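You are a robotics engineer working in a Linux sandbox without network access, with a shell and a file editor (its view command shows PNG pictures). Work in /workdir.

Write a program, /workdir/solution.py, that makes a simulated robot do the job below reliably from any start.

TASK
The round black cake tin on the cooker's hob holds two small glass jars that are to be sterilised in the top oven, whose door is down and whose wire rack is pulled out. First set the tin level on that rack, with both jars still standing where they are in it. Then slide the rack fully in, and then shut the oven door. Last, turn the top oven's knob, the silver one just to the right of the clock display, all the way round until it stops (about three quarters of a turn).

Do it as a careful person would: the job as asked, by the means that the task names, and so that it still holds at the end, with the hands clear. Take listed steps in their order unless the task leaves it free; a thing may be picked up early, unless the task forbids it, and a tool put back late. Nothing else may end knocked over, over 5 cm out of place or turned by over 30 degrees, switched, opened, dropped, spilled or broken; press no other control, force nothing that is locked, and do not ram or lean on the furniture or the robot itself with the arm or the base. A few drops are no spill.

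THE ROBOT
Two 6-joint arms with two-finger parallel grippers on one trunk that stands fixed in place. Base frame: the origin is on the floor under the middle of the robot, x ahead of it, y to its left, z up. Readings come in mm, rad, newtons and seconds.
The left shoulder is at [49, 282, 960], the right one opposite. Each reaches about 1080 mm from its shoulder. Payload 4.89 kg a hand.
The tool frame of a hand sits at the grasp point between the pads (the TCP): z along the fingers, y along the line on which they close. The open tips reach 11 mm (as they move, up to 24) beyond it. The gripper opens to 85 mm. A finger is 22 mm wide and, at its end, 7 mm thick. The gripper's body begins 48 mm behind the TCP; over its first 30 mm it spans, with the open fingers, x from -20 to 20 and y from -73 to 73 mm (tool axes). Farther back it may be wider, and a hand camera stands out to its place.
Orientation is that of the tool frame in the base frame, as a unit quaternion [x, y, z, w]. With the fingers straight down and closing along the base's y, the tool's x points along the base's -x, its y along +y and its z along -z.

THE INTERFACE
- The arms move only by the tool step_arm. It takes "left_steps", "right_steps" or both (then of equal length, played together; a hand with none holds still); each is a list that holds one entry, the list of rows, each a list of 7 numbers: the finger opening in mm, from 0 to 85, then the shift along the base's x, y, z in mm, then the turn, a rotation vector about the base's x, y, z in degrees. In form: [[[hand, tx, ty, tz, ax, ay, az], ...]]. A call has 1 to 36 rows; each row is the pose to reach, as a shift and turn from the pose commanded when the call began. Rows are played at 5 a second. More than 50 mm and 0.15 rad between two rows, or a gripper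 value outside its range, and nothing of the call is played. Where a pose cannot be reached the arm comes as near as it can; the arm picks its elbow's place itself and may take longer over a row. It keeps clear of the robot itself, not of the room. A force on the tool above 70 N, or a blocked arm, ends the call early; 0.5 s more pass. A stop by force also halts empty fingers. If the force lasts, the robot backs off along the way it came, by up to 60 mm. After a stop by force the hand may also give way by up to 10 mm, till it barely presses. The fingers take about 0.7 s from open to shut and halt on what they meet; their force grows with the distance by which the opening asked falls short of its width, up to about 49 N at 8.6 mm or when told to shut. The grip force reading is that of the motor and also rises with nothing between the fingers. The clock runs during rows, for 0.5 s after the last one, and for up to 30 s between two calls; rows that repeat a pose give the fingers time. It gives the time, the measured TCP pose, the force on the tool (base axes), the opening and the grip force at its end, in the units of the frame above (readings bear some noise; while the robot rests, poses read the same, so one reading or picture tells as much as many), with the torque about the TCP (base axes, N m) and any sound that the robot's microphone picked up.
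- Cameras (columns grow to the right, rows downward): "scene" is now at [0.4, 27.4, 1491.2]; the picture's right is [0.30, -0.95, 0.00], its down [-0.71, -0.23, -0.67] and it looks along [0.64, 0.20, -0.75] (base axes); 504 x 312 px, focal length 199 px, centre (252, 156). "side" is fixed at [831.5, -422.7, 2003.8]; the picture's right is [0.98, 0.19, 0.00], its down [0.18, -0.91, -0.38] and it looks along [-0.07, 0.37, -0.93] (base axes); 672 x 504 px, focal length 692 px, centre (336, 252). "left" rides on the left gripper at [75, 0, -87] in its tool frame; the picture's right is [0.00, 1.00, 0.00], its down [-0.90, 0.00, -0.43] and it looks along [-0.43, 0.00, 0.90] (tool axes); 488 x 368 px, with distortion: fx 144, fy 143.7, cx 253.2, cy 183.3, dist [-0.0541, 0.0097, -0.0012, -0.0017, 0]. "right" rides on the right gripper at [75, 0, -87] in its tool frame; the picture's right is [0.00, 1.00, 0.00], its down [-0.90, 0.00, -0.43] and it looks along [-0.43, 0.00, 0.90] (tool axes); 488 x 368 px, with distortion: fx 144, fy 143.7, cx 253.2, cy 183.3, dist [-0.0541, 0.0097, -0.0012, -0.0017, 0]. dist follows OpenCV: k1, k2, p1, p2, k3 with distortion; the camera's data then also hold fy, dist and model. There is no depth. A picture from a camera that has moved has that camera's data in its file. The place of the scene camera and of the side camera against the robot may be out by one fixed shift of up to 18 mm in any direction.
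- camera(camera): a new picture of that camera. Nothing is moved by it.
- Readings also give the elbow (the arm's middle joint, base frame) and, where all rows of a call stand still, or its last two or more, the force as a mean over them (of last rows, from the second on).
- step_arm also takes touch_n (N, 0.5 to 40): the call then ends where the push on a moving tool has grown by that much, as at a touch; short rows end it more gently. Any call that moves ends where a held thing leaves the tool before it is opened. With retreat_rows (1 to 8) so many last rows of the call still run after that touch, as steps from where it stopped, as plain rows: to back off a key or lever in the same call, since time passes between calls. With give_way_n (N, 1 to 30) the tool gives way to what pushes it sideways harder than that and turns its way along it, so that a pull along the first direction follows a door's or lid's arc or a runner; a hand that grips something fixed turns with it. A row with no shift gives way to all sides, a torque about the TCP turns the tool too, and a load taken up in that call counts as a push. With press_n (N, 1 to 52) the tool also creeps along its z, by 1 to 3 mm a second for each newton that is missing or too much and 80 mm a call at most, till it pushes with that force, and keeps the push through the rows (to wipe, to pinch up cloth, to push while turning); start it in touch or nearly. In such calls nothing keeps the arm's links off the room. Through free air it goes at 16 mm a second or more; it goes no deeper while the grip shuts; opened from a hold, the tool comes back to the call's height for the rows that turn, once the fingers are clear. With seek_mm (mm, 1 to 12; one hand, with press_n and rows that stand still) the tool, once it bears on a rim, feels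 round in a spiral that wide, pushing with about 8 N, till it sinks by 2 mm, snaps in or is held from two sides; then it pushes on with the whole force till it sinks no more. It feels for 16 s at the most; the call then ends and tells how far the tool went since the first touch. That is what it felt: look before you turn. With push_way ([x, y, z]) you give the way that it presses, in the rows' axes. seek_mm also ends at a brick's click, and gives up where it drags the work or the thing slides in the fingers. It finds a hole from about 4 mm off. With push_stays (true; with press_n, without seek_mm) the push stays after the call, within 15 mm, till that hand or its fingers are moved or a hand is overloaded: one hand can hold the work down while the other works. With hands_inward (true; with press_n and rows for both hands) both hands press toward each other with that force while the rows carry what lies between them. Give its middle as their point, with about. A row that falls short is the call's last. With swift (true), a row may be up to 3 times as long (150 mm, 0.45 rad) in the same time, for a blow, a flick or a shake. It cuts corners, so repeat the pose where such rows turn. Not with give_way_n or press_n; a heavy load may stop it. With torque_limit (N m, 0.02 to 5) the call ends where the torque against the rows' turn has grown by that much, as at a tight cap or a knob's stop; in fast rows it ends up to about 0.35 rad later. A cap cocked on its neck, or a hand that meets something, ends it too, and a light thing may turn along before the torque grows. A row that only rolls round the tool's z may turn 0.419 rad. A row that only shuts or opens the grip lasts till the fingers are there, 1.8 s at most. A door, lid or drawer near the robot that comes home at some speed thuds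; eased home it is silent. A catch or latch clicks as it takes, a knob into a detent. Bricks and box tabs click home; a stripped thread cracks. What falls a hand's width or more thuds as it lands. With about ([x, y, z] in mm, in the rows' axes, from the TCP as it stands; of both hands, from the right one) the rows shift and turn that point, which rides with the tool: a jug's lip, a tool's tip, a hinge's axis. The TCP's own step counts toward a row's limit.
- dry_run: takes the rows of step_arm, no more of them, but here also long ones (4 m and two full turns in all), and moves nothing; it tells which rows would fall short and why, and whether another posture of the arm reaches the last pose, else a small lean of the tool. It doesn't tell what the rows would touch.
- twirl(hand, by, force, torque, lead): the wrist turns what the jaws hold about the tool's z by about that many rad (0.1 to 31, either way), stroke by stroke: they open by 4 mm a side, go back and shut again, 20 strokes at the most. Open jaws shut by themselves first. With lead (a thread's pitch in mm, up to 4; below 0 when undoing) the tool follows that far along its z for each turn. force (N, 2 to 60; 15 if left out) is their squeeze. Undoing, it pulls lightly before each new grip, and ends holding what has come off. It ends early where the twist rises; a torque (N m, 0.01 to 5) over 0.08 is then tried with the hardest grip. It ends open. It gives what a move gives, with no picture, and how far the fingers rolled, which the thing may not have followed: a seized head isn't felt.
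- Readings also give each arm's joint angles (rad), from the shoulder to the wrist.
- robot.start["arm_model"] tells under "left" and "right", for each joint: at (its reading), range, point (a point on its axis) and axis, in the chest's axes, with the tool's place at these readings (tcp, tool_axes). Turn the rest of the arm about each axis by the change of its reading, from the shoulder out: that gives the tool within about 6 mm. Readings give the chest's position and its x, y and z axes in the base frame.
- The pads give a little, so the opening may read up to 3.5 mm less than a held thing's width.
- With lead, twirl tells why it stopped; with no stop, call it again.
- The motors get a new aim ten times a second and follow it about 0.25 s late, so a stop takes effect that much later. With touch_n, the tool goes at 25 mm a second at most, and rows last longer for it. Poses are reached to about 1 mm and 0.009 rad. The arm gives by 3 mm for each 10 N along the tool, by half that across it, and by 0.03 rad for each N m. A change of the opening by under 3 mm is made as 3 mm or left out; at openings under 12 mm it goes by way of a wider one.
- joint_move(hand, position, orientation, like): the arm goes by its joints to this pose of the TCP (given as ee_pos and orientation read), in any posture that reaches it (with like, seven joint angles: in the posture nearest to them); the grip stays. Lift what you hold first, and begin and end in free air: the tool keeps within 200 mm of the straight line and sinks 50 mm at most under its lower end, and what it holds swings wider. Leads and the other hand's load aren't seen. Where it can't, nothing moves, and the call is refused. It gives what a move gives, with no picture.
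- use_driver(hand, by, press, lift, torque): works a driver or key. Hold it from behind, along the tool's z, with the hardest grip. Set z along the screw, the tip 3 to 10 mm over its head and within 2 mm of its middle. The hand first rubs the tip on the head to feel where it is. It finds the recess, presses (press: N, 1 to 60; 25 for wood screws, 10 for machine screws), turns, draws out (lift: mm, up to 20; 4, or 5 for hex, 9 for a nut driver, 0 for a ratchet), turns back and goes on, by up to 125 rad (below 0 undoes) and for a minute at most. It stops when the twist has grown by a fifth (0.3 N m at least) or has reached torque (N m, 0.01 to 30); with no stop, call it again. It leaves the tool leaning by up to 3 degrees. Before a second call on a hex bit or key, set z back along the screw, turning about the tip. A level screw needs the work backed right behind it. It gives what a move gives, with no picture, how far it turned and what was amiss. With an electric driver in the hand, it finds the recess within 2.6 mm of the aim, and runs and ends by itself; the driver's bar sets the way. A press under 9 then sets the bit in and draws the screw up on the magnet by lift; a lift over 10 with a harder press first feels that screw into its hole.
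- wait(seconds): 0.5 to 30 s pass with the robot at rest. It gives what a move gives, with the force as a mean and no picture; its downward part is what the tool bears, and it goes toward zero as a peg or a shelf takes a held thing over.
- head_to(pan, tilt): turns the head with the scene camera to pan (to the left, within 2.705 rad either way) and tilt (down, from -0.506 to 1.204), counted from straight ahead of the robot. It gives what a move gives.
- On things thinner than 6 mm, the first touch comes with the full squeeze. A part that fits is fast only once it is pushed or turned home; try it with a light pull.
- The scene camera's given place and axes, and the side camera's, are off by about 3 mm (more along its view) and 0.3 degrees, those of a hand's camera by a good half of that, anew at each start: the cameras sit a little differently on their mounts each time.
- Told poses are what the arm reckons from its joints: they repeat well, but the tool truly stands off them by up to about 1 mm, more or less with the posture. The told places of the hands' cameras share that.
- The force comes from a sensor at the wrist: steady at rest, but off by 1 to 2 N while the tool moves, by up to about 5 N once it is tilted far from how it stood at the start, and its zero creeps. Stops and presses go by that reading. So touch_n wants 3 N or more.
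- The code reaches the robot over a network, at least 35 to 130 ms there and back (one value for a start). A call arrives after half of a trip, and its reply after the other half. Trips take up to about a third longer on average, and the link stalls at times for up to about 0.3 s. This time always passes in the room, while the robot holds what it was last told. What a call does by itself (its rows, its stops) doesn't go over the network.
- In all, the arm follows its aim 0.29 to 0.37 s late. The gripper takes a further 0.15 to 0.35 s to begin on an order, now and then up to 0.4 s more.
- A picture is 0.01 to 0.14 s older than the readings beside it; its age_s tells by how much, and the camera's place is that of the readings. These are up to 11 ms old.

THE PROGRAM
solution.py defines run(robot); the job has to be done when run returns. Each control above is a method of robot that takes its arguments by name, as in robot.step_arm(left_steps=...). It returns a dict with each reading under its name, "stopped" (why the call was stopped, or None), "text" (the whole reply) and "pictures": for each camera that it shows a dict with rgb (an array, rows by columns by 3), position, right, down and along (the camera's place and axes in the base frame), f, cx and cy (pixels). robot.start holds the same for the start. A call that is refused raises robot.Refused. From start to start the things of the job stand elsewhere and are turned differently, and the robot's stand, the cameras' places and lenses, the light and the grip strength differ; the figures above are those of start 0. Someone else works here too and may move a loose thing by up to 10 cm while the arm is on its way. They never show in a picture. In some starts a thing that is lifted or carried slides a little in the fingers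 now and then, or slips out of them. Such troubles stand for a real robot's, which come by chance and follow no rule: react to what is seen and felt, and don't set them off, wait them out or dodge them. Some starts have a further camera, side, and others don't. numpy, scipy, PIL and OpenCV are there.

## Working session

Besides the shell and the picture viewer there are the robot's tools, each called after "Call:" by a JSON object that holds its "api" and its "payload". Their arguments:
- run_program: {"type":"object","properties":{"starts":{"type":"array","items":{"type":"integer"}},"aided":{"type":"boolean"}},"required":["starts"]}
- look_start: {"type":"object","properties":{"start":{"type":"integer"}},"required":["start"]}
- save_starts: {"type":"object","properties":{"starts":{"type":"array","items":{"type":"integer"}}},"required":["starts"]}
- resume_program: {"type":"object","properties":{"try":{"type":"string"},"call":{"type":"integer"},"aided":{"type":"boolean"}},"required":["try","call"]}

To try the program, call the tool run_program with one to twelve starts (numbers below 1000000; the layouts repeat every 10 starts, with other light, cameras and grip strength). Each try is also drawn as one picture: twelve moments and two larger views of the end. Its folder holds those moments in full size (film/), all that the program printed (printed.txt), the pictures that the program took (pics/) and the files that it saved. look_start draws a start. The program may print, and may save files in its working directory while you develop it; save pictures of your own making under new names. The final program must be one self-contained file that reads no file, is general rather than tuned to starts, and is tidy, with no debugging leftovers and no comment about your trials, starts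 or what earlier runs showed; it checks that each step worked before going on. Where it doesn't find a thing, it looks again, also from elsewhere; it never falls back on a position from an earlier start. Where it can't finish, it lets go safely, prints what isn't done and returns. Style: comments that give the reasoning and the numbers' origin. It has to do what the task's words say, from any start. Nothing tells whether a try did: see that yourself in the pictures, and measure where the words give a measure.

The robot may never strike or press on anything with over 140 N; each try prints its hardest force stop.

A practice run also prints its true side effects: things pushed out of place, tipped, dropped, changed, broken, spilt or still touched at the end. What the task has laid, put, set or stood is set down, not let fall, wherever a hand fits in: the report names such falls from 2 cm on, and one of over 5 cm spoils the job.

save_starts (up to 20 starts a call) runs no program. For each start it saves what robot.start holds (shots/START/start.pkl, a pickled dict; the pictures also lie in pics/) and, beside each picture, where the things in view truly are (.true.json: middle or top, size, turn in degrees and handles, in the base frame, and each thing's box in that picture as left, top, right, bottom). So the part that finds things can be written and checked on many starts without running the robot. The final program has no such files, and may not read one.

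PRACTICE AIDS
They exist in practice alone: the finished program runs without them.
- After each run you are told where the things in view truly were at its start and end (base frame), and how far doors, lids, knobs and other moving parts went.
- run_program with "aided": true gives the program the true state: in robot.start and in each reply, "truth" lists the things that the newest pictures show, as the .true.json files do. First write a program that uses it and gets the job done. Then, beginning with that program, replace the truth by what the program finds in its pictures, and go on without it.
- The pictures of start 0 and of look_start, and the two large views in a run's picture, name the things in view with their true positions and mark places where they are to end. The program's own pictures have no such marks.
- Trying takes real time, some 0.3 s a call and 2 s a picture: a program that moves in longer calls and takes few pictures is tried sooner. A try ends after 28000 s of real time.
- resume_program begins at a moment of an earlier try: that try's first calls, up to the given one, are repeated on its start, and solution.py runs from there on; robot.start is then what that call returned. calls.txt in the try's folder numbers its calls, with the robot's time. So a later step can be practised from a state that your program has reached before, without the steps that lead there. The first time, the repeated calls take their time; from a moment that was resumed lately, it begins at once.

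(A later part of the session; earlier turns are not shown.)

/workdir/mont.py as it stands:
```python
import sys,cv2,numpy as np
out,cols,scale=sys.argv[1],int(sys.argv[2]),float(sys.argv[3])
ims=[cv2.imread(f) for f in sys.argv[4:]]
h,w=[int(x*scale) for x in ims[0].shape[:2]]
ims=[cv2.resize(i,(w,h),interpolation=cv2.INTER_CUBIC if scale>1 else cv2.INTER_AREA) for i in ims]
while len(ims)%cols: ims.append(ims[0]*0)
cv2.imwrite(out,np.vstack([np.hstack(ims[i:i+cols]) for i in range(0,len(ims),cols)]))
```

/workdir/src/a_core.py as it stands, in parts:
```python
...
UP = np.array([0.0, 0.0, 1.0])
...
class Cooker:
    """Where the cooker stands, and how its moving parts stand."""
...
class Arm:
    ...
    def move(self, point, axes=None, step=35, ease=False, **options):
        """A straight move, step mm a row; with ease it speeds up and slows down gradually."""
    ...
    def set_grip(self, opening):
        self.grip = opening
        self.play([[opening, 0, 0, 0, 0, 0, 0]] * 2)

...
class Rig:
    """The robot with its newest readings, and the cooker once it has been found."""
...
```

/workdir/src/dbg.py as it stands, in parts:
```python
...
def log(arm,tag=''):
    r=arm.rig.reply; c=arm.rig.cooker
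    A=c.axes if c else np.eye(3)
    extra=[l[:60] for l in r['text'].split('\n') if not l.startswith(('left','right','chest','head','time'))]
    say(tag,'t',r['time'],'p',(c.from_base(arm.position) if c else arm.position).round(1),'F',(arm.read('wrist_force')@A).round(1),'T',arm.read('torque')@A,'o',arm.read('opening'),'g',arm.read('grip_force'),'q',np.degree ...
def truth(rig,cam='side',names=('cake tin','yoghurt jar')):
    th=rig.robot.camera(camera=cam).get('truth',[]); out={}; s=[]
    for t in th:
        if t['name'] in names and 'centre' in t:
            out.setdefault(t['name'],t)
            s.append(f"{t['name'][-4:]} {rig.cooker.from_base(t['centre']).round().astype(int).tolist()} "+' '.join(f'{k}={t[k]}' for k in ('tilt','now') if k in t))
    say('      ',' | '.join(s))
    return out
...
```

```bash
cd /workdir; cat src/c_steps.py; cat src/dbg.py; cat off2.py; cat vis.py; cat lib0.py | head -80
```

```text
# ---------------------------------------------------------------------------
# The steps
# ---------------------------------------------------------------------------
PARKED = np.radians([-25, -20, 110, 90, 90, 0])     # drawn back over the plate, fingers down at 1.1 m
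RIM_RADIUS = 99.5
GRASPS = ((0, 30, 2), (20, 29, 2), (30, 27, 2), (40, 22, 4), (48, 17, 6), (55, 12, 9))
CARRY_D, SET_DOWN_D = -165, -50


def rim_grasp(azimuth, grasp, way, camera_side):
    tilt, depth, lean = grasp
    radial = heading(azimuth)
    along = np.cross(UP, radial)
    z = turn(radial, np.radians(way * tilt)) @ -UP
    y = camera_side * radial
    axes = turn(along, np.radians(lean)) @ np.column_stack([np.cross(y, z), y, z])
    return RIM_RADIUS * radial + (TIN_HEIGHT - depth) * UP, axes


def plan_carry(rig):
    cooker = rig.cooker
    best = None
    for arm, flipped, grasp, azimuth, way, camera_side in itertools.product(
            rig.arms.values(), (False, True), GRASPS, range(0, 360, 15), (1, -1), (1, -1)):
        offset, axes = rim_grasp(azimuth, grasp, way, camera_side)
        if grasp[0] == 0 and way < 0 or grasp[0] > 20 and axes[2, 0] < 0:
            continue
        if abs(np.sin(np.radians(azimuth))) > 0.88:
            continue
        pick = cooker.tin + offset + np.array([-60 * axes[:, 2], [0, 0, 0], [0, 0, 35]])
        rating = arm.rate(cooker.to_base(pick), cooker.axes @ axes, flipped, working=True, with_other=False)
        if rating < 0:
            continue
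        for spin, l in itertools.product((0, -25, 25), (0, -70, 70)):
            spun = turn(UP, np.radians(spin))
            path = polyline([cooker.tin + 35 * UP, (CARRY_D, l, HOB_Z + 35), (CARRY_D, l, RACK_Z + 25),
                             (SET_DOWN_D, l, RACK_Z + 25), (SET_DOWN_D, l, RACK_Z)], 110) + spun @ offset
            path = np.vstack([path[2:], path[-1] - 60 * spun @ axes[:, 2]])
            both = min(rating, arm.rate(cooker.to_base(path), cooker.axes @ spun @ axes, flipped, working=True, with_other=False))
            score = min(both, 30) - 0.3 * max(grasp[0] - 30, 0) - 0.05 * grasp[0] - 0.1 * abs(spin) - 0.03 * abs(l) + 0.02 * both - 2 * flipped
            if both > 0 and (best is None or score > best[0]):
                best = (score, arm, flipped, offset, axes, spun, l, (both, grasp, azimuth, way, camera_side, spin, l))
    if best is None:
        raise Failed("no hand reaches both the tin and the rack")
    say('carry', best[1].side, best[2], best[-1])
    return best[1:-1]


def go(arm, point, axes=None, **options):
    stopped = arm.move(point, axes, **options)
    if stopped or np.linalg.norm(arm.position - point) > 6:
        raise Failed(f"the {arm.side} hand did not get where it should: {stopped}")


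def move_tin(rig):
    cooker = rig.cooker
    arm, flipped, offset, axes, spun, l = plan_carry(rig)
    tool = cooker.axes @ axes
    grasp = cooker.to_base(cooker.tin + offset)
    arm.set_grip(26)
    arm.travel(grasp - 60 * tool[:, 2], tool, flipped); log(arm, 'pre'); shot(rig, arm.side, 'pregrasp')
    arm.move(grasp, step=5, touch_n=5); log(arm, 'in')
    arm.set_grip(0); log(arm, 'grip')
    go(arm, grasp + 35 * UP, step=6, ease=True); log(arm, 'lift'); shot(rig, arm.side, 'lifted')
    cooker.tin = None
    tool, offset = cooker.axes @ spun @ axes, spun @ offset
    for foot in ((CARRY_D, l, HOB_Z + 35), (CARRY_D, l, RACK_Z + 25), (SET_DOWN_D, l, RACK_Z + 25)):
        go(arm, cooker.to_base(foot + offset), tool, step=25, ease=True); log(arm, 'carry'); shot(rig, arm.side, 'carry')
    arm.move(cooker.to_base((SET_DOWN_D, l, RACK_Z - 8) + offset), step=2.5, touch_n=5); log(arm, 'down')
    arm.set_grip(26); log(arm, 'open')
    go(arm, arm.position - 60 * tool[:, 2], step=10); log(arm, 'out'); shot(rig, arm.side, 'placed')
    cooker.tin = np.array([SET_DOWN_D, l, RACK_Z + 3])
    return arm


def best_of(options):
    options = sorted(options, key=lambda o: -o[0])
    if options[0][0] < 0:
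        raise Failed("out of reach")
    return options[0]


def rack_pose(cooker, depth, l, first_pitch, last_pitch, roll):
    tool = cooker.tool(first_pitch + (last_pitch - first_pitch) * min(depth / RACK_TRAVEL, 1), 0, roll)
    return cooker.to_base((RACK_HANDLE_D + depth, l, RACK_Z + 1)) - 10 * tool[:, 2], tool


def poses(pose, cooker, stages, way):
    return tuple(map(np.array, zip(*[pose(cooker, stage, *way) for stage in stages])))


def push_rack(rig):
    cooker = rig.cooker
    options = []
    arm = rig.arms['right']
    for flipped, *way in itertools.product((False, True), (0, -45, 45), (50, 65, 80), (40, 50), (90, -90)):
        points, axes = poses(rack_pose, cooker, np.linspace(0, 260, 7), way)
        points, axes = np.vstack([points[0] - 50 * axes[0, :, 2], points]), np.vstack([axes[:1], axes])
        rating = arm.rate(points, axes, flipped, working=True, rack_in=500, with_other=False)
        options.append((min(rating, 25) - 0.1 * (way[1] - way[2]) - 0.02 * abs(way[0]) + 0.05 * rating, rating, flipped, way))
    _, rating, flipped, way = best_of(options)
    say('rack', arm.side, flipped, rating, way)
    arm.other.travel_to_joints(PARKED)
    arm.set_grip(20)
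    grasp, tool = rack_pose(cooker, 0, *way)
    arm.travel(grasp - 50 * tool[:, 2], tool, flipped); log(arm, 'pre'); shot(rig, arm.side, 'rackpre')
    arm.move(grasp, step=5, touch_n=5); log(arm, 'in')
    arm.set_grip(0); log(arm, 'grip')
    for a, b in ((0, 20), (20, 120), (120, 245)):
        arm.follow(*poses(rack_pose, cooker, np.linspace(a, b, 12)[1:], way)); log(arm, 'push')
    arm.move(arm.position + 30 * cooker.axes[:, 0], step=2, touch_n=15); log(arm, 'home')
    arm.set_grip(20); log(arm, 'open')
    go(arm, arm.position - 30 * arm.axes[:, 2], step=10)
    cooker.rack_in, cooker.tin = RACK_TRAVEL, None
    go(arm, arm.position - 120 * cooker.axes[:, 0]); log(arm, 'out'); shot(rig, arm.side, 'rackin')


def door_pose(cooker, angle, l, roll, first_pitch):
    pitch = first_pitch + (36 - first_pitch) * angle / 90
    tool = cooker.tool(pitch, 0, roll)
    a = np.radians(angle)
    radius, out = 219 + 4 * angle / 90, 11 + max(0, 15 * np.tan(np.radians(pitch - angle)))
    corner = cooker.to_base((-radius * np.cos(a) - out * np.sin(a), l, HINGE_Z + radius * np.sin(a) - out * np.cos(a)))
    return corner - 24 * tool[:, 2] - 11 * tool[:, 0] * np.sign(tool[2, 0]), tool


def shut_door(rig):
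    cooker = rig.cooker
    options = []
    angles = np.linspace(-2, 90, 10)
    arm = rig.arms['right']
    for flipped, *way in itertools.product((False, True), (0, -110, 110, -220, 220), (0, 180), (25, 35)):
        points, axes = poses(door_pose, cooker, angles, way)
        points, axes = np.vstack([points[0] - 60 * axes[0, :, 2], points]), np.vstack([axes[:1], axes])
        rating = arm.rate(points, axes, flipped, working=True, door=np.r_[2, 2, angles[1:]], with_other=False)
        options.append((min(rating, 25) + 5 * (flipped == arm.flipped) - 0.01 * abs(way[0]) + 0.05 * rating, rating, flipped, way))
    _, rating, flipped, way = best_of(options)
    say('door', arm.side, flipped, rating, way)
    arm.set_grip(0)
    point, tool = door_pose(cooker, -2, *way)
    arm.travel(point - 60 * tool[:, 2], tool, flipped); log(arm, 'pre'); shot(rig, arm.side, 'doorpre')
    arm.move(point, step=5, touch_n=4); log(arm, 'in')
    arm.follow(*poses(door_pose, cooker, np.linspace(-2, 85, 35), way)); log(arm, 'door')
    arm.move(arm.position + 40 * cooker.axes[:, 0], step=2, touch_n=25); log(arm, 'home')
    go(arm, arm.position - 70 * arm.axes[:, 2], step=10); log(arm, 'out'); shot(rig, arm.side, 'doorshut')
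    cooker.door = 90


def turn_knob(rig):
    cooker = rig.cooker
    knob = cooker.to_base((KNOB_D, OVEN_KNOB_L, KNOB_Z))
    inward = cooker.axes[:, 0]
    arm = rig.arms['right']
    tool = cooker.tool(0)
    flipped = arm.flipped
    if joint_room(inverse(arm.side, [knob - 60 * inward, knob], tool, flipped) * (1, 1, 1, 1, 1, 0)) < 8:
        flipped = not flipped
    joints = inverse(arm.side, knob - 60 * inward, tool, flipped)[0]
    joints[5] = np.radians(30)
    arm.set_grip(50)
    arm.travel_to_joints(joints); log(arm, 'pre'); shot(rig, arm.side, 'knobA')
    arm.play([[50, 0, 0, 0, *(-inward * a)] for a in np.arange(1, 10) * 20]); log(arm, 'pre'); shot(rig, arm.side, 'knobB'); shot(rig, 'scene', 'shut')
    arm.move(knob - 8 * inward, step=5, touch_n=5); log(arm, 'in')
    arm.set_grip(0); log(arm, 'grip')
    r = arm.play([[0, 0, 0, 0, *(inward * a)] for a in np.arange(1, 27) * 10], torque_limit=0.3); log(arm, 'turn')
    r = arm.play([[0, 0, 0, 0, *(inward * a)] for a in np.arange(1, 21) * 2.5], torque_limit=0.3); log(arm, 'turn')
    arm.set_grip(50); log(arm, 'open')
    go(arm, knob - 60 * inward, step=15); log(arm, 'out'); shot(rig, arm.side, 'knobC')


def view(arm, point, pitch):
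    cooker = arm.rig.cooker
    options = []
    for back, l, yaw in itertools.product((0, 40, -30), (0, 70, -70, 140), (0, -25, 25)):
        pose = cooker.to_base(np.add(point, (-back, l, 0))), cooker.tool(pitch, yaw)
        rating = arm.rate(*pose, False)
        options.append((min(rating, 40) - 0.1 * abs(back) - 0.05 * abs(l) - 0.2 * abs(yaw), pose, (rating, back, l, yaw)))
    best = best_of(options); say('view', best[2])
    arm.travel(*best[1], False)
    rig = arm.rig; rig.call('wait', seconds=0.5)


def run(robot):
    rig = Rig(robot)
    for arm in rig.arms.values():
        arm.travel_to_joints(PARKED)
    rig.call('head_to', pan=-0.25, tilt=0.75)
    rig.cooker = true_cooker(robot.start['truth'])
    shot(rig, 'scene', 'head'); shot(rig, 'right', 'parkR'); shot(rig, 'left', 'parkL')
    arm = rig.arms['right']
    view(arm, (-230, 0, 1020), 55); shot(rig, 'right', 'survey')
    view(arm, (-130, -60, 1220), 48); shot(rig, 'right', 'hob')
    arm.travel_to_joints(PARKED)
    move_tin(rig)
    push_rack(rig)
    shut_door(rig)
    turn_knob(rig)

import time as _time
np.set_printoptions(precision=2,suppress=True,linewidth=200)
_LOG=open('log.txt','w')
def say(*a): print(*a,file=_LOG,flush=True)
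def log(arm,tag=''):
    r=arm.rig.reply; c=arm.rig.cooker
    A=c.axes if c else np.eye(3)
    extra=[l[:60] for l in r['text'].split('\n') if not l.startswith(('left','right','chest','head','time'))]
    say(tag,'t',r['time'],'p',(c.from_base(arm.position) if c else arm.position).round(1),'F',(arm.read('wrist_force')@A).round(1),'T',arm.read('torque')@A,'o',arm.read('opening'),'g',arm.read('grip_force'),'q',np.degrees(arm.joints).round().astype(int).tolist(),extra or '')
def truth(rig,cam='side',names=('cake tin','yoghurt jar')):
    th=rig.robot.camera(camera=cam).get('truth',[]); out={}; s=[]
    for t in th:
        if t['name'] in names and 'centre' in t:
            out.setdefault(t['name'],t)
            s.append(f"{t['name'][-4:]} {rig.cooker.from_base(t['centre']).round().astype(int).tolist()} "+' '.join(f'{k}={t[k]}' for k in ('tilt','now') if k in t))
    say('      ',' | '.join(s))
    return out
def true_cooker(things):
    for t in things:
        if t['name']=='top oven door':
            a=t['axis']; yaw=np.round(np.arctan2(a[0],-a[1])/(np.pi/4))*np.pi/4
            c=Cooker(*t['pivot'][:2],yaw)
    for t in things:
        if t['name']=='cake tin': c.tin=c.from_base(t['centre'])*[1,1,0]+[0,0,HOB_Z]
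    return c
import pickle as _pickle
_SHOTS=[]
def shot(rig,cam,tag):
    r=rig.robot.camera(camera=cam); pic=r['pictures'][cam]; th=r.get('truth',[])
    _SHOTS.append(dict(tag=tag,cam=cam,pic=pic,truth=th,cooker=None if rig.cooker is None else rig.cooker.pose.copy(),reply={k:v for k,v in rig.reply.items() if k not in('pictures','truth','text')}))
    _pickle.dump(_SHOTS,open('shots.pkl','wb'))
    if th and rig.cooker is not None:
        say('      ',tag,' | '.join(f"{t['name'][-4:]} {rig.cooker.from_base(t['centre']).round().astype(int).tolist()} "+' '.join(f'{k}={t[k]}' for k in ('tilt','now') if k in t) for t in th if 'centre' in t and t['name'] in ('cake tin','yoghurt jar','top oven door','top oven rack','top oven knob')))
    return pic
import pickle,json,time,sys
exec(open('solution.py').read())
say=print
class Fake: pass
def mk(s):
    r=Fake(); r.start=pickle.load(open(f'shots/{s}/start.pkl','rb'))
    th=sum([json.load(open(f'shots/{s}/pics/000_{c}.true.json'))['things'] for c in ['side','scene']],[])
    rig=Rig(r); rig.cooker=true_cooker(th); return rig
from lib0 import *
def load(path):
    p=json.load(open(path+'.json'))
    p={k:(np.array(v) if isinstance(v,list) else v) for k,v in p.items()}
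    p['rgb']=cv2.imread(path+'.png')[:,:,::-1].copy(); return p
def project(pic,P):
    P=np.asarray(P,float)-pic['position']
    z=P@pic['along']; zz=np.maximum(z,1e-3)
    x=P@pic['right']/zz; y=P@pic['down']/zz
    r2=x*x+y*y
    if 'dist' in pic:
        k1,k2,p1,p2,k3=pic['dist']
        g=1+r2*(k1+r2*(k2+r2*k3))
        x,y=x*g+2*p1*x*y+p2*(r2+2*x*x),y*g+p1*(r2+2*y*y)+2*p2*x*y
    uv=np.stack([pic['cx']+pic['f']*x,pic['cy']+pic.get('fy',pic['f'])*y],-1)
    uv[(z<1)|(r2>6)]=-1000
    return uv
def ray(pic,uv):
    uv=np.asarray(uv,float).reshape(-1,1,2)
    K=np.array([[pic['f'],0,pic['cx']],[0,pic.get('fy',pic['f']),pic['cy']],[0,0,1]])
    n=cv2.undistortPoints(uv,K,np.array(pic.get('dist',np.zeros(5)),float)).reshape(-1,2)
    d=n[:,:1]*pic['right']+n[:,1:]*pic['down']+pic['along']
    return d/np.linalg.norm(d,axis=1,keepdims=True)
def ortho(pic,F,plane,val,ar,br,res=1.0,grid=50,gain=1):
    # plane 'z': columns=-l, rows=-d ; plane 'd': columns=-l, rows=-z ; 'l': columns d, rows -z
    a=np.arange(ar[0],ar[1],res*np.sign(ar[1]-ar[0])); b=np.arange(br[0],br[1],res*np.sign(br[1]-br[0]))
    A,B=np.meshgrid(a,b); V=np.full_like(A,val)
    Q={'z':[B,A,V],'d':[V,A,B],'l':[A,V,B]}[plane]
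    P=np.stack(Q,-1)@F.R.T+F.o
    uv=project(pic,P).astype(np.float32)
    im=cv2.remap(pic['rgb'],uv[...,0],uv[...,1],cv2.INTER_CUBIC)
    im=(255*(im/255.)**(1/gain)).astype(np.uint8)
    if grid:
        for i,x in enumerate(a):
            if abs(x/grid-round(x/grid))*grid<res/2:
                im[::4,i]=(0,255,0); cv2.putText(im,str(round(x)),(i+2,12),0,0.4,(255,255,0))
        for i,x in enumerate(b):
            if abs(x/grid-round(x/grid))*grid<res/2:
                im[i,::4]=(0,255,0); cv2.putText(im,str(round(x)),(2,i-2),0,0.4,(255,255,0))
    return im
def save(n,im): cv2.imwrite(n,np.ascontiguousarray(im[:,:,::-1]))
import numpy as np, cv2, pickle, json
from scipy.spatial.transform import Rotation as Rot
UP=np.array([0,0,1.0])
def unit(v):
    v=np.asarray(v,float); return v/np.linalg.norm(v)
def rot(axis,ang): return Rot.from_rotvec(unit(axis)*ang).as_matrix()
def rotvec(R): return Rot.from_matrix(R).as_rotvec()
def tool_axes(z,x):
    z=unit(z); x=unit(x-np.dot(x,z)*z); return np.column_stack([x,np.cross(z,x),z])
class Frame:
    def __init__(s,o,yaw):
        s.o=np.array([o[0],o[1],0.0]); s.yaw=yaw; s.R=rot(UP,yaw)
    def p(s,*q): return s.o+s.R@np.array(q if len(q)==3 else q[0],float)
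    def inv(s,p): return (np.asarray(p,float)-s.o)@s.R
    def tool(s,pitch,yaw=0,roll=0):
        # pitch: deg below horizontal; roll 0 = camera below/behind
        p=np.radians(pitch)
        R=tool_axes([np.cos(p),0,-np.sin(p)],np.array([-np.sin(p),0,-np.cos(p)]))
        return s.R@rot(UP,np.radians(yaw))@R@rot(UP,np.radians(roll))
def truth_frame(things):
    for t in things:
        if t['name']=='top oven door':
            a=t['axis']; yaw=np.round(np.arctan2(a[0],-a[1])/(np.pi/4))*np.pi/4
            return Frame(t['pivot'],yaw)
class Arm:
    def __init__(s,robot,side):
        s.r=robot; s.side=side; s.last=robot.start; s.open=85
    def get(s,k): return np.array(s.last[s.side+'_'+k],float)
    @property
    def pos(s): return s.get('ee_pos')
    @property
    def R(s): return Rot.from_quat(s.get('orientation')).as_matrix()
    def log(s,tag=''):
        print(tag,'t',s.last['time'],'p',s.pos,'F',s.get('wrist_force'),'T',s.get('torque'),'o',s.get('opening'),'g',s.get('grip_force'),'q',np.degrees(s.get('joint angles')).round(),'stop',s.last['stopped'],flush=True)
    def rows(s,rows,**kw):
        s.last=s.r.step_arm(**{s.side+'_steps':[[[float(x) for x in r] for r in rows]]},**kw); return s.last
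    def move(s,p=None,R=None,step=40,astep=0.13,hold=1,**kw):
        p=s.pos if p is None else np.asarray(p,float); R=s.R if R is None else R
        while True:
            dp=p-s.pos; dr=rotvec(R@s.R.T)
            n=int(max(1,np.ceil(np.linalg.norm(dp)/step),np.ceil(np.linalg.norm(dr)/astep)))
            rows=[[s.open,*(dp*i/n),*np.degrees(dr*i/n)] for i in range(1,n+1)]
            rows+=[rows[-1]]*hold
            s.rows(rows[:36],**kw)
            if n<=36 or s.last['stopped']: return s.last
    def grip(s,o,n=1):
        s.open=o; return s.rows([[o,0,0,0,0,0,0]]*n)
    def jmove(s,p,R,like=None):
        kw={} if like is None else {'like':[float(x) for x in like]}
        s.last=s.r.joint_move(hand=s.side,position=[float(x) for x in p],orientation=[float(x) for x in Rot.from_matrix(R).as_quat()],**kw); return s.last
```

```bash
cd /workdir; for s in 0 2 8; do echo == $s; cat $(find runs/010_start$s -name log.txt) | cut -c1-260; done; ls -R runs/010_start0 | head -50
```

```text
== 0
       head  tin [143, -86, 948] tilt=0 | rack [1, 0, 606] now=260.0 | door [-119, 0, 553] now=88.0 | knob [-24, -175, 842] now=-0.0
       parkR  tin [143, -86, 948] tilt=0 | rack [1, 0, 606] now=260.0 | door [-119, 0, 553] now=88.0 | knob [-24, -175, 842] now=-0.0
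       parkL  tin [143, -86, 948] tilt=0 | rack [1, 0, 606] now=260.0 | door [-119, 0, 553] now=88.0 | knob [-24, -175, 842] now=-0.0
view (np.float64(104.0), 0, 0, 0)
       survey  tin [143, -86, 948] tilt=0 | rack [1, 0, 606] now=260.0 | door [-119, 0, 553] now=88.0 | knob [-24, -175, 842] now=-0.0 |  jar [143, -54, 949] tilt=0 |  jar [144, -118, 949] tilt=0
view (np.float64(104.0), 0, 0, 0)
       hob  tin [143, -86, 948] tilt=0 | rack [1, 0, 606] now=260.0 | door [-119, 0, 553] now=88.0 | knob [-24, -175, 842] now=-0.0 |  jar [143, -54, 949] tilt=0 |  jar [144, -118, 949] tilt=0
carry left False (np.float64(29.803609604963953), (30, 27, 2), 120, -1, -1, 0, 70)
pre t 21.3 p [  65.5  -14.  1010.7] F [ 0.2 -0.4  0.2] T [-0.01  0.07  0.03] o 26.5 g 0.0 q [18, 56, 30, 87, 120, -87] 
       pregrasp  tin [143, -86, 948] tilt=0 | rack [1, 0, 606] now=260.0 | door [-119, 0, 553] now=88.0 | knob [-24, -175, 842] now=-0.0 |  jar [143, -54, 949] tilt=0 |  jar [144, -118, 949] tilt=0
in t 24.9 p [ 93.8   0.3 959.4] F [-0.1 -0.4  0.5] T [-0.03  0.03  0.02] o 26.5 g 0.1 q [16, 55, 40, 97, 120, -89] 
grip t 26.7 p [ 94.    0.1 959.6] F [ 0.5 -1.1  0.8] T [-0.31 -0.2  -0.06] o 8.0 g 48.6 q [16, 55, 41, 98, 120, -89] 
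lift t 29.6 p [ 92.8  -0.4 994.4] F [ 0.3 -0.  -1.3] T [-0.03  0.13  0.05] o 8.8 g 49.1 q [16, 55, 35, 92, 120, -89] 
       lifted  tin [138, -84, 958] tilt=6 | rack [1, 0, 606] now=260.0 | door [-119, 0, 553] now=88.0 | knob [-24, -175, 842] now=-0.0 |  jar [145, -70, 959] tilt=6 |  jar [156, -144, 952] tilt=6
carry t 35.1 p [-214.6  157.2  993.1] F [ 0.4 -0.6 -5.2] T [0.56 0.35 0.07] o 8.8 g 49.0 q [34, 22, 88, 101, 119, -68] 
       carry  tin [-170, 73, 956] tilt=6 | rack [1, 0, 606] now=260.0 | door [-119, 0, 553] now=88.0 | knob [-24, -175, 842] now=-0.0 |  jar [-162, 87, 958] tilt=6 |  jar [-151, 12, 950] tilt=6
carry t 40.1 p [-216.   155.9  682.8] F [-1.6  0.8  2.6] T [-0.69 -0.33 -0.13] o 8.8 g 48.0 q [35, 49, 100, 142, 119, -68] 
       carry  tin [-170, 70, 652] tilt=3 | rack [2, 1, 606] now=260.0 | door [-119, 0, 553] now=88.0 | knob [-24, -175, 842] now=-0.0 |  jar [-161, 83, 653] tilt=3 |  jar [-150, 8, 650] tilt=3
carry t 42.7 p [-99.1 155.7 680.3] F [-2.5  0.1  3.6] T [-0.78 -0.37 -0.34] o 9.7 g 48.5 q [24, 51, 98, 145, 120, -79] 
       carry  tin [-51, 71, 651] tilt=2 | rack [3, 0, 606] now=259.9 | door [-119, 0, 553] now=88.0 | knob [-24, -175, 842] now=-0.0 |  jar [-43, 84, 651] tilt=2 |  jar [-30, 10, 649] tilt=2
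down t 44.4 p [-98.9 155.9 674.1] F [ 1.5 -0.5 -0.5] T [-0.41  0.    0.15] o 9.9 g 47.8 q [24, 52, 98, 149, 120, -79] ['stopped in row 5 (left hand): the force on the tool changed ']
open t 46.3 p [-98.7 156.  674.4] F [-0.3 -0.1  0.7] T [-0.04  0.02  0.02] o 26.0 g 0.1 q [24, 52, 98, 149, 120, -79] 
out t 48.5 p [-125.9  142.1  725.6] F [ 0.1 -0.1  0.8] T [-0.05  0.08  0.01] o 26.0 g 0.1 q [27, 46, 96, 138, 120, -76] 
       placed  tin [-49, 71, 647] tilt=0 | rack [3, 0, 606] now=259.9 | door [-119, 0, 553] now=88.0 | knob [-24, -175, 842] now=-0.0 |  jar [-41, 85, 648] tilt=0 |  jar [-28, 9, 648] tilt=0
rack right False 35.33025214837041 [0, 50, 50, 90]
pre t 62.5 p [-274.7    0.5  653.8] F [1.5 0.1 0.7] T [-0.08  0.18 -0.06] o 20.4 g 0.1 q [12, 60, 116, 211, 69, 63] 
       rackpre  tin [-49, 71, 647] tilt=0 | rack [3, 0, 606] now=259.9 | door [-119, 0, 553] now=88.0 | knob [-24, -175, 842] now=-0.0 |  jar [-28, 9, 648] tilt=0 |  jar [-41, 85, 648] tilt=0
in t 65.5 p [-242.3   -0.4  616.1] F [ 1.1 -0.4  0.7] T [-0.01  0.19 -0.03] o 20.4 g 0.0 q [14, 66, 108, 210, 70, 65] 
grip t 67.3 p [-242.    -0.4  616.4] F [2.3 0.3 1.5] T [-0.21  0.14 -0.08] o 5.6 g 47.6 q [14, 66, 108, 210, 70, 65] 
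push t 70.5 p [-224.8   -0.4  616.3] F [-3.9 -1.5  4.9] T [-0.09  0.22  0.11] o 5.6 g 47.8 q [14, 66, 105, 208, 71, 66] 
push t 73.6 p [-122.3   -0.4  616.3] F [-4.  -2.8  6. ] T [0.   0.13 0.21] o 5.6 g 48.0 q [19, 70, 88, 195, 74, 70] 
push t 76.7 p [  2.8  -0.6 616.2] F [-3.3 -2.4  5.6] T [-0.04  0.29  0.16] o 5.6 g 47.7 q [23, 80, 60, 177, 76, 73] 
home t 79.5 p [ 18.4  -0.4 616.3] F [ 2.2 -0.4  3.7] T [-0.12  0.25 -0.09] o 5.6 g 48.2 q [24, 81, 56, 175, 77, 73] ['stopped in row 11 (right hand): the force on the tool change']
open t 81.1 p [ 18.3   0.8 613.8] F [ 1.3 -0.3  0.8] T [-0.01  0.19 -0.04] o 20.0 g 0.1 q [24, 81, 55, 175, 77, 74] 
out t 84.4 p [-120.9    0.4  637.3] F [ 1.8 -0.1  0.3] T [-0.04  0.21 -0.07] o 20.0 g 0.1 q [20, 67, 89, 193, 74, 70] 
       rackin  tin [211, 71, 647] tilt=0 | rack [262, 0, 606] now=0.0 | door [-119, 0, 553] now=88.0 | knob [-24, -175, 842] now=-0.0 |  jar [218, 84, 648] tilt=0 |  jar [233, 9, 648] tilt=0
door right False 32.26558607295905 [0, 0, 25]
== 2
       head  tin [223, -139, 948] tilt=0 | rack [2, 1, 606] now=260.0 | door [-118, 1, 553] now=88.0 | knob [-25, -175, 842] now=0.0
       parkR  tin [223, -139, 948] tilt=0 | rack [2, 1, 606] now=260.0 | door [-118, 1, 553] now=88.0 | knob [-25, -175, 842] now=0.0
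       parkL  tin [223, -139, 948] tilt=0 | rack [2, 1, 606] now=260.0 | door [-118, 1, 553] now=88.0 | knob [-25, -175, 842] now=0.0
view (np.float64(104.0), 0, 0, 0)
       survey  tin [223, -139, 948] tilt=0 | rack [2, 1, 606] now=260.0 | door [-118, 1, 553] now=88.0 | knob [-25, -175, 842] now=0.0
view (np.float64(104.0), 0, 0, 0)
       hob  tin [223, -139, 948] tilt=0 | rack [2, 1, 606] now=260.0 | door [-118, 1, 553] now=88.0 | knob [-25, -175, 842] now=0.0
carry left False (np.float64(27.184302159825293), (55, 12, 9), 120, -1, -1, -25, 0)
pre t 21.6 p [ 126.8  -73.6 1008.4] F [ 0.4 -1.1 -1.1] T [ 0.11 -0.07  0.18] o 25.7 g 0.1 q [20, 65, 26, 92, 146, -81] 
       pregrasp  tin [223, -139, 948] tilt=0 | rack [2, 1, 606] now=260.0 | door [-118, 1, 553] now=88.0 | knob [-25, -175, 842] now=0.0 |  jar [223, -107, 949] tilt=0 |  jar [223, -172, 949] tilt=0
in t 25.2 p [173.9 -52.3 973.8] F [ 0.3 -1.  -1.1] T [ 0.11 -0.11  0.17] o 25.7 g 0.0 q [16, 64, 33, 104, 145, -87] 
grip t 26.9 p [174.2 -52.4 974.6] F [0.2 0.1 1.6] T [-0.2  -0.2   0.12] o 10.5 g 38.9 q [16, 64, 34, 105, 145, -87] 
lift t 29.8 p [ 173.   -53.  1007.9] F [ 0.1 -1.5 -4.6] T [ 0.13 -0.1   0.07] o 8.7 g 39.0 q [16, 63, 30, 100, 145, -87] 
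       lifted  tin [228, -132, 959] tilt=7 | rack [2, 1, 606] now=260.0 | door [-118, 1, 553] now=88.0 | knob [-25, -175, 842] now=0.0 |  jar [229, -99, 963] tilt=7 |  jar [256, -194, 952] tilt=7
carry t 35.9 p [-173.9   98.4 1008.4] F [ 0.6 -1.1 -6.8] T [0.64 0.03 0.17] o 8.7 g 38.9 q [38, 23, 103, 137, 145, -92] 
       carry  tin [-156, 5, 958] tilt=8 | rack [2, 1, 606] now=260.0 | door [-118, 1, 553] now=88.0 | knob [-25, -175, 842] now=0.0 |  jar [-142, 33, 962] tilt=8 |  jar [-158, -63, 949] tilt=8
carry t 40.9 p [-174.1   99.8  696.4] F [ 0.4 -0.4 -2.2] T [-0.13 -0.01  0.19] o 8.7 g 39.1 q [38, 58, 105, 175, 144, -93] 
       carry  tin [-157, 3, 653] tilt=3 | rack [2, 1, 606] now=260.0 | door [-118, 1, 553] now=88.0 | knob [-25, -175, 842] now=0.0 |  jar [-142, 30, 655] tilt=3 |  jar [-158, -66, 649] tilt=3
carry t 43.4 p [-59.   98.4 694. ] F [-1.  -0.1 -2.3] T [-0.16  0.06 -0.06] o 8.7 g 38.6 q [27, 61, 101, 187, 142, -111] 
       carry  tin [-41, 1, 652] tilt=3 | rack [2, 1, 606] now=260.0 | door [-118, 1, 553] now=88.0 | knob [-25, -175, 842] now=0.0 |  jar [-26, 29, 654] tilt=3 |  jar [-42, -67, 649] tilt=3
down t 45.2 p [-58.3  99.1 686.1] F [ 0.8 -0.8 -0.1] T [-0.13  0.08  0.28] o 8.7 g 39.3 q [27, 63, 100, 187, 142, -110] ['stopped in row 6 (left hand): the force on the tool changed ']
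open t 47.0 p [-58.3  99.1 686.2] F [ 0.4 -1.  -0.6] T [ 0.06 -0.06  0.17] o 26.4 g 0.0 q [27, 62, 101, 187, 142, -111] 
out t 49.3 p [-107.6  100.7  720. ] F [ 1.  -0.8 -1.3] T [ 0.06 -0.1   0.15] o 26.4 g 0.0 q [32, 56, 104, 179, 143, -103] 
       placed  tin [-40, 1, 647] tilt=0 | rack [2, 1, 606] now=260.0 | door [-118, 1, 553] now=88.0 | knob [-25, -175, 842] now=0.0 |  jar [-25, 28, 648] tilt=0 |  jar [-40, -69, 648] tilt=0
rack right False 35.33025214836997 [0, 50, 50, 90]
pre t 64.2 p [-274.4    0.1  654.5] F [ 0.4 -1.3  2.2] T [0.14 0.24 0.13] o 20.1 g 0.1 q [17, 60, 118, 215, 72, 68] 
       rackpre  tin [-40, 1, 647] tilt=0 | rack [2, 1, 606] now=260.0 | door [-118, 1, 553] now=88.0 | knob [-25, -175, 842] now=0.0 |  jar [-40, -69, 648] tilt=0 |  jar [-25, 28, 648] tilt=0
in t 67.3 p [-242.4    0.3  615.5] F [ 0.6 -1.1  2.3] T [0.11 0.28 0.12] o 20.1 g 0.0 q [19, 66, 110, 213, 73, 69] 
grip t 69.0 p [-241.9    0.2  616. ] F [3.2 0.5 4.9] T [0.01 0.25 0.21] o 5.6 g 37.9 q [19, 66, 110, 213, 73, 69] 
push t 72.1 p [-226.6    0.4  616.1] F [-8.4  1.5  6.6] T [-0.06  0.2   0.05] o 5.6 g 37.7 q [19, 66, 107, 210, 74, 70] 
push t 75.2 p [-122.3    0.1  616. ] F [-8.4  0.5  6.8] T [-0.01  0.23  0.08] o 5.6 g 37.9 q [23, 70, 89, 197, 76, 73] 
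push t 78.3 p [  3.7   0.1 615.9] F [-8.   1.1  7.6] T [0.23 0.3  0.45] o 5.6 g 37.8 q [27, 79, 62, 180, 78, 76] 
home t 81.1 p [ 18.1   0.  616. ] F [-2.7  0.8  5.4] T [0.13 0.33 0.33] o 5.6 g 37.7 q [27, 81, 58, 178, 79, 76] ['heard: thud', 'stopped in row 11 (right hand): the force on the tool change']
open t 82.6 p [ 18.5  -0.6 613.8] F [ 0.9 -1.3  2.2] T [0.15 0.32 0.13] o 20.1 g 0.0 q [28, 81, 57, 178, 79, 77] 
out t 85.8 p [-121.1   -0.4  637. ] F [ 0.8 -0.7  2.2] T [0.08 0.32 0.08] o 20.1 g 0.0 q [24, 67, 91, 197, 76, 74] 
       rackin  tin [220, 1, 647] tilt=0 | rack [262, 1, 606] now=0.0 | door [-118, 1, 553] now=88.0 | knob [-25, -175, 842] now=0.0 |  jar [219, -68, 648] tilt=0 |  jar [235, 28, 648] tilt=0
door right False 32.265586072959096 [0, 0, 25]
== 8
       head  tin [176, -141, 948] tilt=0 | rack [2, -1, 606] now=260.0 | door [-118, -1, 553] now=88.0 | knob [-24, -175, 842] now=-0.0
       parkR  tin [176, -141, 948] tilt=0 | rack [2, -1, 606] now=260.0 | door [-118, -1, 553] now=88.0 | knob [-24, -175, 842] now=-0.0
       parkL  tin [176, -141, 948] tilt=0 | rack [2, -1, 606] now=260.0 | door [-118, -1, 553] now=88.0 | knob [-24, -175, 842] now=-0.0
view (np.float64(104.0), 0, 0, 0)
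       survey  tin [176, -141, 948] tilt=0 | rack [2, -1, 606] now=260.0 | door [-118, -1, 553] now=88.0 | knob [-24, -175, 842] now=-0.0 |  jar [176, -108, 949] tilt=0 |  jar [176, -172, 949] tilt=0
view (np.float64(104.0), 0, 0, 0)
       hob  tin [176, -141, 948] tilt=0 | rack [2, -1, 606] now=260.0 | door [-118, -1, 553] now=88.0 | knob [-24, -175, 842] now=-0.0 |  jar [176, -108, 949] tilt=0 |  jar [176, -172, 949] tilt=0
carry left False (np.float64(15.833168713739173), (40, 22, 4), 195, 1, 1, 25, 0)
pre t 24.1 p [  67.1 -129.2 1009.9] F [-1.1 -0.8  1.2] T [ 0.21 -0.    0.17] o 25.9 g 0.1 q [13, 59, 38, 137, 82, 164] 
       pregrasp  tin [176, -141, 948] tilt=0 | rack [2, -1, 606] now=260.0 | door [-118, -1, 553] now=88.0 | knob [-24, -175, 842] now=-0.0 |  jar [176, -108, 949] tilt=0 |  jar [176, -172, 949] tilt=0
in t 28.7 p [  79.4 -166.9  963.9] F [-1.9 -1.9  0.8] T [ 0.29 -0.11  0.28] o 25.9 g 0.1 q [14, 71, 21, 132, 83, 165] 
grip t 30.5 p [  79.5 -167.4  964.4] F [-1.9 -3.3  3.3] T [0.21 0.49 0.23] o 8.0 g 38.7 q [14, 71, 21, 131, 82, 165] 
lift t 33.4 p [  79.8 -166.4  998.2] F [-2.1 -0.9 -5.1] T [0.01 0.41 0.24] o 8.0 g 38.9 q [14, 70, 17, 127, 83, 165] 
       lifted  tin [173, -139, 984] tilt=1 | rack [2, -1, 606] now=260.0 | door [-118, -1, 553] now=88.0 | knob [-24, -175, 842] now=-0.0 |  jar [173, -171, 984] tilt=1 |  jar [172, -107, 984] tilt=1
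runs/010_start0:
calls.txt
film
film.png
log.txt
pics
printed.txt
shots.pkl
solution.py

runs/010_start0/film:
00_0s.png
01_5s.png
02_18s.png
03_25s.png
04_35s.png
05_40s.png
06_52s.png
07_58s.png
08_66s.png
09_74s.png
10_86s.png
11_86s.png

runs/010_start0/pics:
000_left.json
000_left.png
000_right.json
000_right.png
000_scene.json
000_scene.png
000_side.json
000_side.png
004_scene.json
004_scene.png
005_right.json
005_right.png
006_left.json
006_left.png
010_right.json
010_right.png
014_right.json
014_right.png
021_left.json
021_left.png
026_left.json
026_left.png
029_left.json
029_left.png
032_left.json
```

```bash
cd /workdir; cat runs/010_start0/printed.txt | tail -20; cat runs/010_start0/calls.txt | cut -c1-200 | head -40; python mont.py v/m.png 2 1.5 runs/010_start0/pics/021_left.png runs/010_start0/pics/026_left.png runs/010_start2/pics/0{21,26}_left.png; ls runs/010_start2/pics | grep png; ls runs
```

```text
Traceback (most recent call last):
  File "solution.py", line 566, in run
    shut_door(rig)
    ~~~~~~~~~^^^^^
  File "solution.py", line 511, in shut_door
    arm.travel(point - 60 * tool[:, 2], tool, flipped); log(arm, 'pre'); shot(rig, arm.side, 'doorpre')
    ~~~~~~~~~~^^^^^^^^^^^^^^^^^^^^^^^^^^^^^^^^^^^^^^^^
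  File "solution.py", line 318, in travel
    self.travel_to_joints(inverse(self.side, point, axes, flipped)[0])
    ~~~~~~~~~~~~~~~~~~~~~^^^^^^^^^^^^^^^^^^^^^^^^^^^^^^^^^^^^^^^^^^^^^
  File "solution.py", line 306, in travel_to_joints
    for via in self.route(goal):
               ~~~~~~~~~~^^^^^^
  File "solution.py", line 302, in route
    raise Failed(f"the {self.side} arm has no free way to its next place")
<run_path>.Failed: the right arm has no free way to its next place
1 1.6 s joint_move
2 3.3 s joint_move
3 4.7 s head_to
4 4.8 s camera
5 4.8 s camera
6 4.9 s camera
7 6.5 s joint_move
8 8.0 s joint_move
9 9.1 s wait
10 9.1 s camera
11 10.8 s joint_move
12 11.9 s wait
13 11.9 s camera
14 13.4 s joint_move
15 14.7 s joint_move
16 17.6 s step_arm
17 19.5 s joint_move
18 21.3 s joint_move
19 21.4 s camera
20 24.9 s step_arm
21 26.7 s step_arm
22 29.6 s step_arm
23 29.7 s camera
24 35.1 s step_arm
25 35.1 s camera
26 40.1 s step_arm
27 40.1 s camera
28 42.7 s step_arm
29 42.8 s camera
30 44.4 s step_arm
31 46.3 s step_arm
32 48.5 s step_arm
33 48.5 s camera
34 51.0 s joint_move
35 52.4 s joint_move
36 54.4 s joint_move
37 56.4 s step_arm
38 57.9 s joint_move
39 59.5 s joint_move
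40 61.0 s joint_move
000_left.png
000_right.png
000_scene.png
000_side.png
004_scene.png
005_right.png
006_left.png
010_right.png
014_right.png
022_left.png
027_left.png
030_left.png
032_left.png
035_left.png
040_left.png
052_right.png
065_right.png
002_start0
003_start0
003_start1
004_start1
005_start1
006_start1
007_start1
008_start1
009_start1
010_start0
010_start2
010_start3
010_start8[ WARN:0@0.035] global loadsave.cpp:275 findDecoder imread_('runs/010_start2/pics/021_left.png'): can't open/read file: check file path/integrity
[ WARN:0@0.035] global loadsave.cpp:275 findDecoder imread_('runs/010_start2/pics/026_left.png'): can't open/read file: check file path/integrity
Traceback (most recent call last):
  File "/workdir/mont.py", line 5, in <module>
    ims=[cv2.resize(i,(w,h),interpolation=cv2.INTER_CUBIC if scale>1 else cv2.INTER_AREA) for i in ims]
         ~~~~~~~~~~^^^^^^^^^^^^^^^^^^^^^^^^^^^^^^^^^^^^^^^^^^^^^^^^^^^^^^^^^^^^^^^^^^^^^^
cv2.error: OpenCV(4.12.0) /io/opencv/modules/imgproc/src/resize.cpp:4208: error: (-215:Assertion failed) !ssize.empty() in function 'resize'
```

```bash
cd /workdir; python mont.py v/m.png 2 1.5 runs/010_start0/pics/021_left.png runs/010_start0/pics/026_left.png runs/010_start2/pics/0{22,27}_left.png; ls runs/010_start0/pics | grep png
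```

```text
000_left.png
000_right.png
000_scene.png
000_side.png
004_scene.png
005_right.png
006_left.png
010_right.png
014_right.png
021_left.png
026_left.png
029_left.png
032_left.png
034_left.png
039_left.png
050_right.png
063_right.png
```

View /workdir/v/m.png

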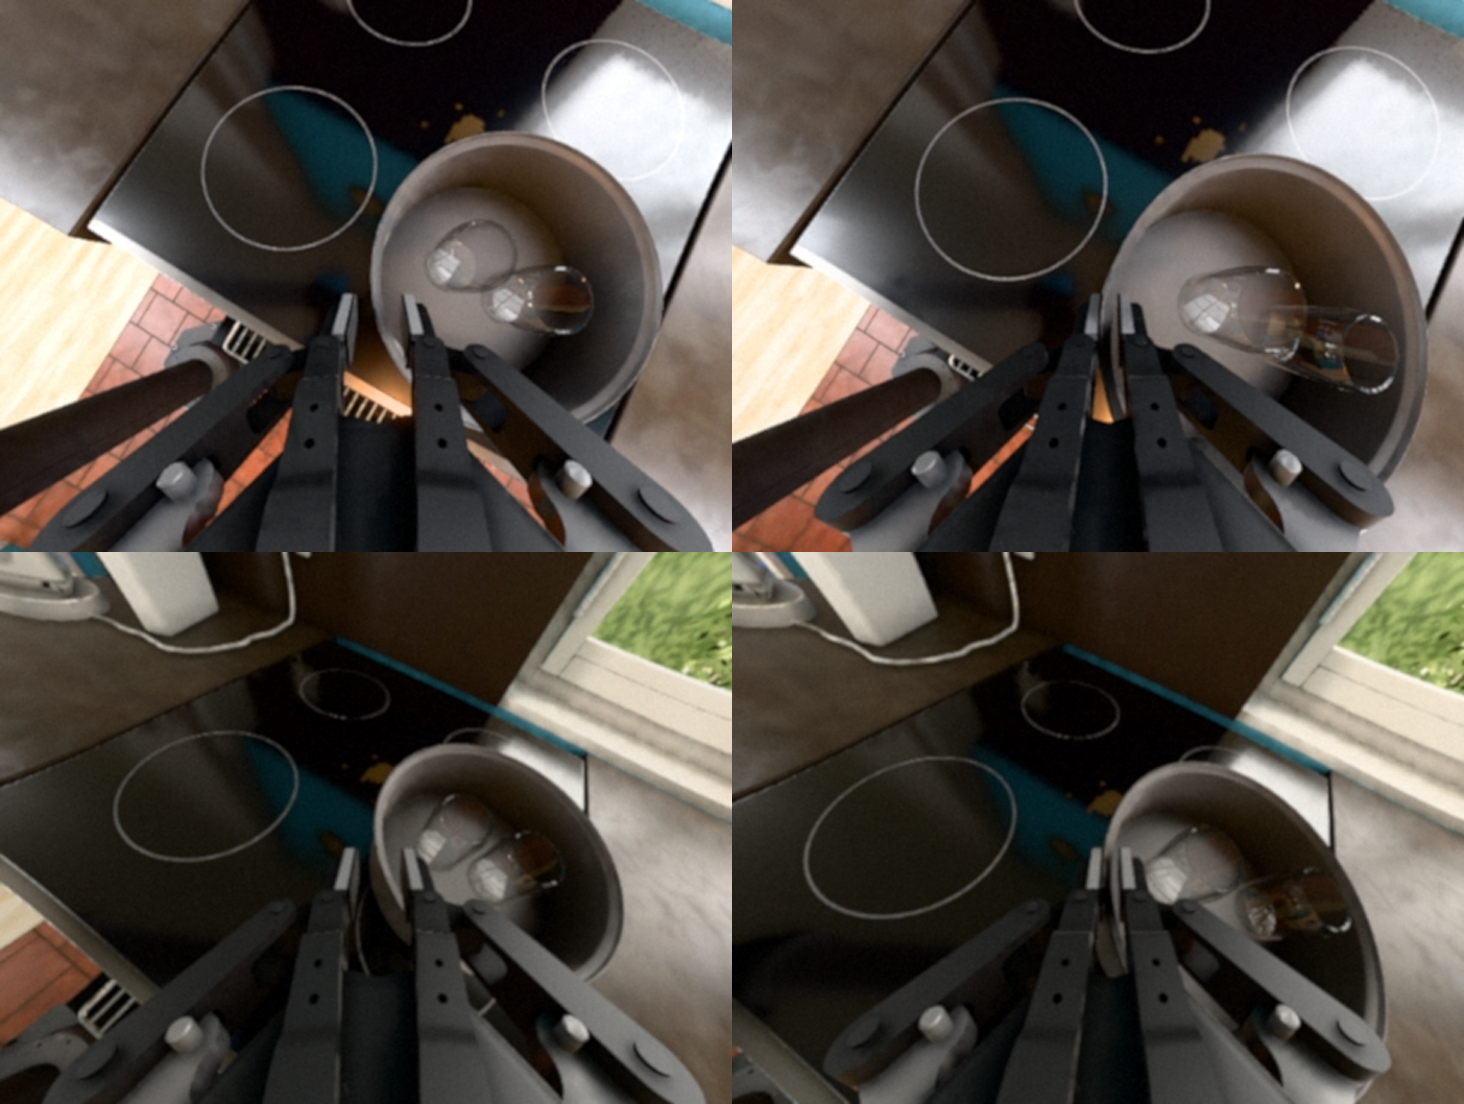

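```bash
cd /workdir; cat > e1.py <<'EOF'

def run(robot):
    rig = Rig(robot); rig.cooker = Cooker(804,111,np.pi/4)
    arm = rig.arms['left']; arm.grip=26
    log(arm,'start'); truth(rig,'left')
    arm.set_grip(0); log(arm,'grip'); truth(rig,'left')
    p0=arm.position
    for h in (3,6,9,12,16,20,25,30,35,45,55):
        arm.move(p0+h*UP,step=2); log(arm,f'up{h}'); truth(rig,'left')
EOF
cat src/a_core.py src/dbg.py e1.py > solution.py
```

```text
(no output)
```

Call:
{"api": "resume_program", "payload": {"try": "010_start0", "call": 20, "aided": true}}

```text
start 0: the program ran to its end; ended at 47 s after 25 calls; force stops 0; side effects: cake tin is still touched; picture: runs/011_start0/film.png
truly, at the start (base frame, mm): cake tin middle [966.0, 151.0, 948.0], turned -135.0 degrees; top oven rack top [806.0, 113.0, 610.0], turned -45.0 degrees; top oven rack middle [805.0, 112.0, 606.0], slid to 260.0 (shut 0.0, open 260.0); top oven door middle [720.0, 27.0, 553.0], turned to 88.0 degrees (shut 0.0, open 88.0); top oven knob middle [911.0, -30.0, 842.0], turned to -0.0 degrees (shut 0.0, open 280.0); front left ring knob middle [614.0, 267.0, 842.0], turned to -0.0 degrees (shut 0.0, open 200.0); front right ring knob middle [663.0, 218.0, 842.0], turned to -0.0 degrees (shut 0.0, open 200.0); rear left ring knob middle [713.0, 168.0, 842.0], turned to -0.0 degrees (shut 0.0, open 200.0); rear right ring knob middle [762.0, 119.0, 842.0], turned to -0.0 degrees (shut 0.0, open 200.0); yoghurt jar middle [943.0, 174.0, 949.0], turned -135.0 degrees; yoghurt jar middle [989.0, 129.0, 949.0], turned -135.0 degrees
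truly, at the end (base frame, mm): cake tin middle [964.0, 163.0, 960.0], turned -128.0 degrees; top oven rack top [806.0, 113.0, 610.0], turned -45.0 degrees; top oven rack middle [805.0, 112.0, 606.0], slid to 260.0 (shut 0.0, open 260.0); top oven door middle [720.0, 27.0, 553.0], turned to 88.0 degrees (shut 0.0, open 88.0); top oven knob middle [911.0, -30.0, 842.0], turned to -0.0 degrees (shut 0.0, open 280.0); yoghurt jar middle [964.0, 182.0, 962.0], turned -122.0 degrees; yoghurt jar middle [1032.0, 150.0, 952.0], turned -120.0 degrees; rear right ring knob middle [762.0, 119.0, 842.0], turned to -0.0 degrees (shut 0.0, open 200.0); rear left ring knob middle [713.0, 168.0, 842.0], turned to -0.0 degrees (shut 0.0, open 200.0); front right ring knob middle [663.0, 218.0, 842.0], turned to -0.0 degrees (shut 0.0, open 200.0); front left ring knob middle [614.0, 267.0, 842.0], turned to -0.0 degrees (shut 0.0, open 200.0); main oven knob middle [960.0, -79.0, 842.0], turned to -0.0 degrees (shut 0.0, open 280.0)
truly, parts that move: top oven rack slides from 0 (shut) to 260 (open) mm: 260 at the start, 260 to 260 on the way, 260 at the end; top oven door turns from 0 (shut) to 88 (open) degrees: 88 at the start, 88 to 88 on the way, 88 at the end; top oven knob turns from 0 (shut) to 280 (open) degrees: -0 at the start, -0 to -0 on the way, -0 at the end; front left ring knob turns from 0 (shut) to 200 (open) degrees: -0 at the start, -0 to -0 on the way, -0 at the end; front right ring knob turns from 0 (shut) to 200 (open) degrees: -0 at the start, -0 to -0 on the way, -0 at the end; rear left ring knob turns from 0 (shut) to 200 (open) degrees: -0 at the start, -0 to -0 on the way, -0 at the end; rear right ring knob turns from 0 (shut) to 200 (open) degrees: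 -0 at the start, -0 to -0 on the way, -0 at the end; end unit drawer slides from 0 (shut) to 450 (open) mm: 0 at the start, 0 to 0 on the way, 0 at the end
```

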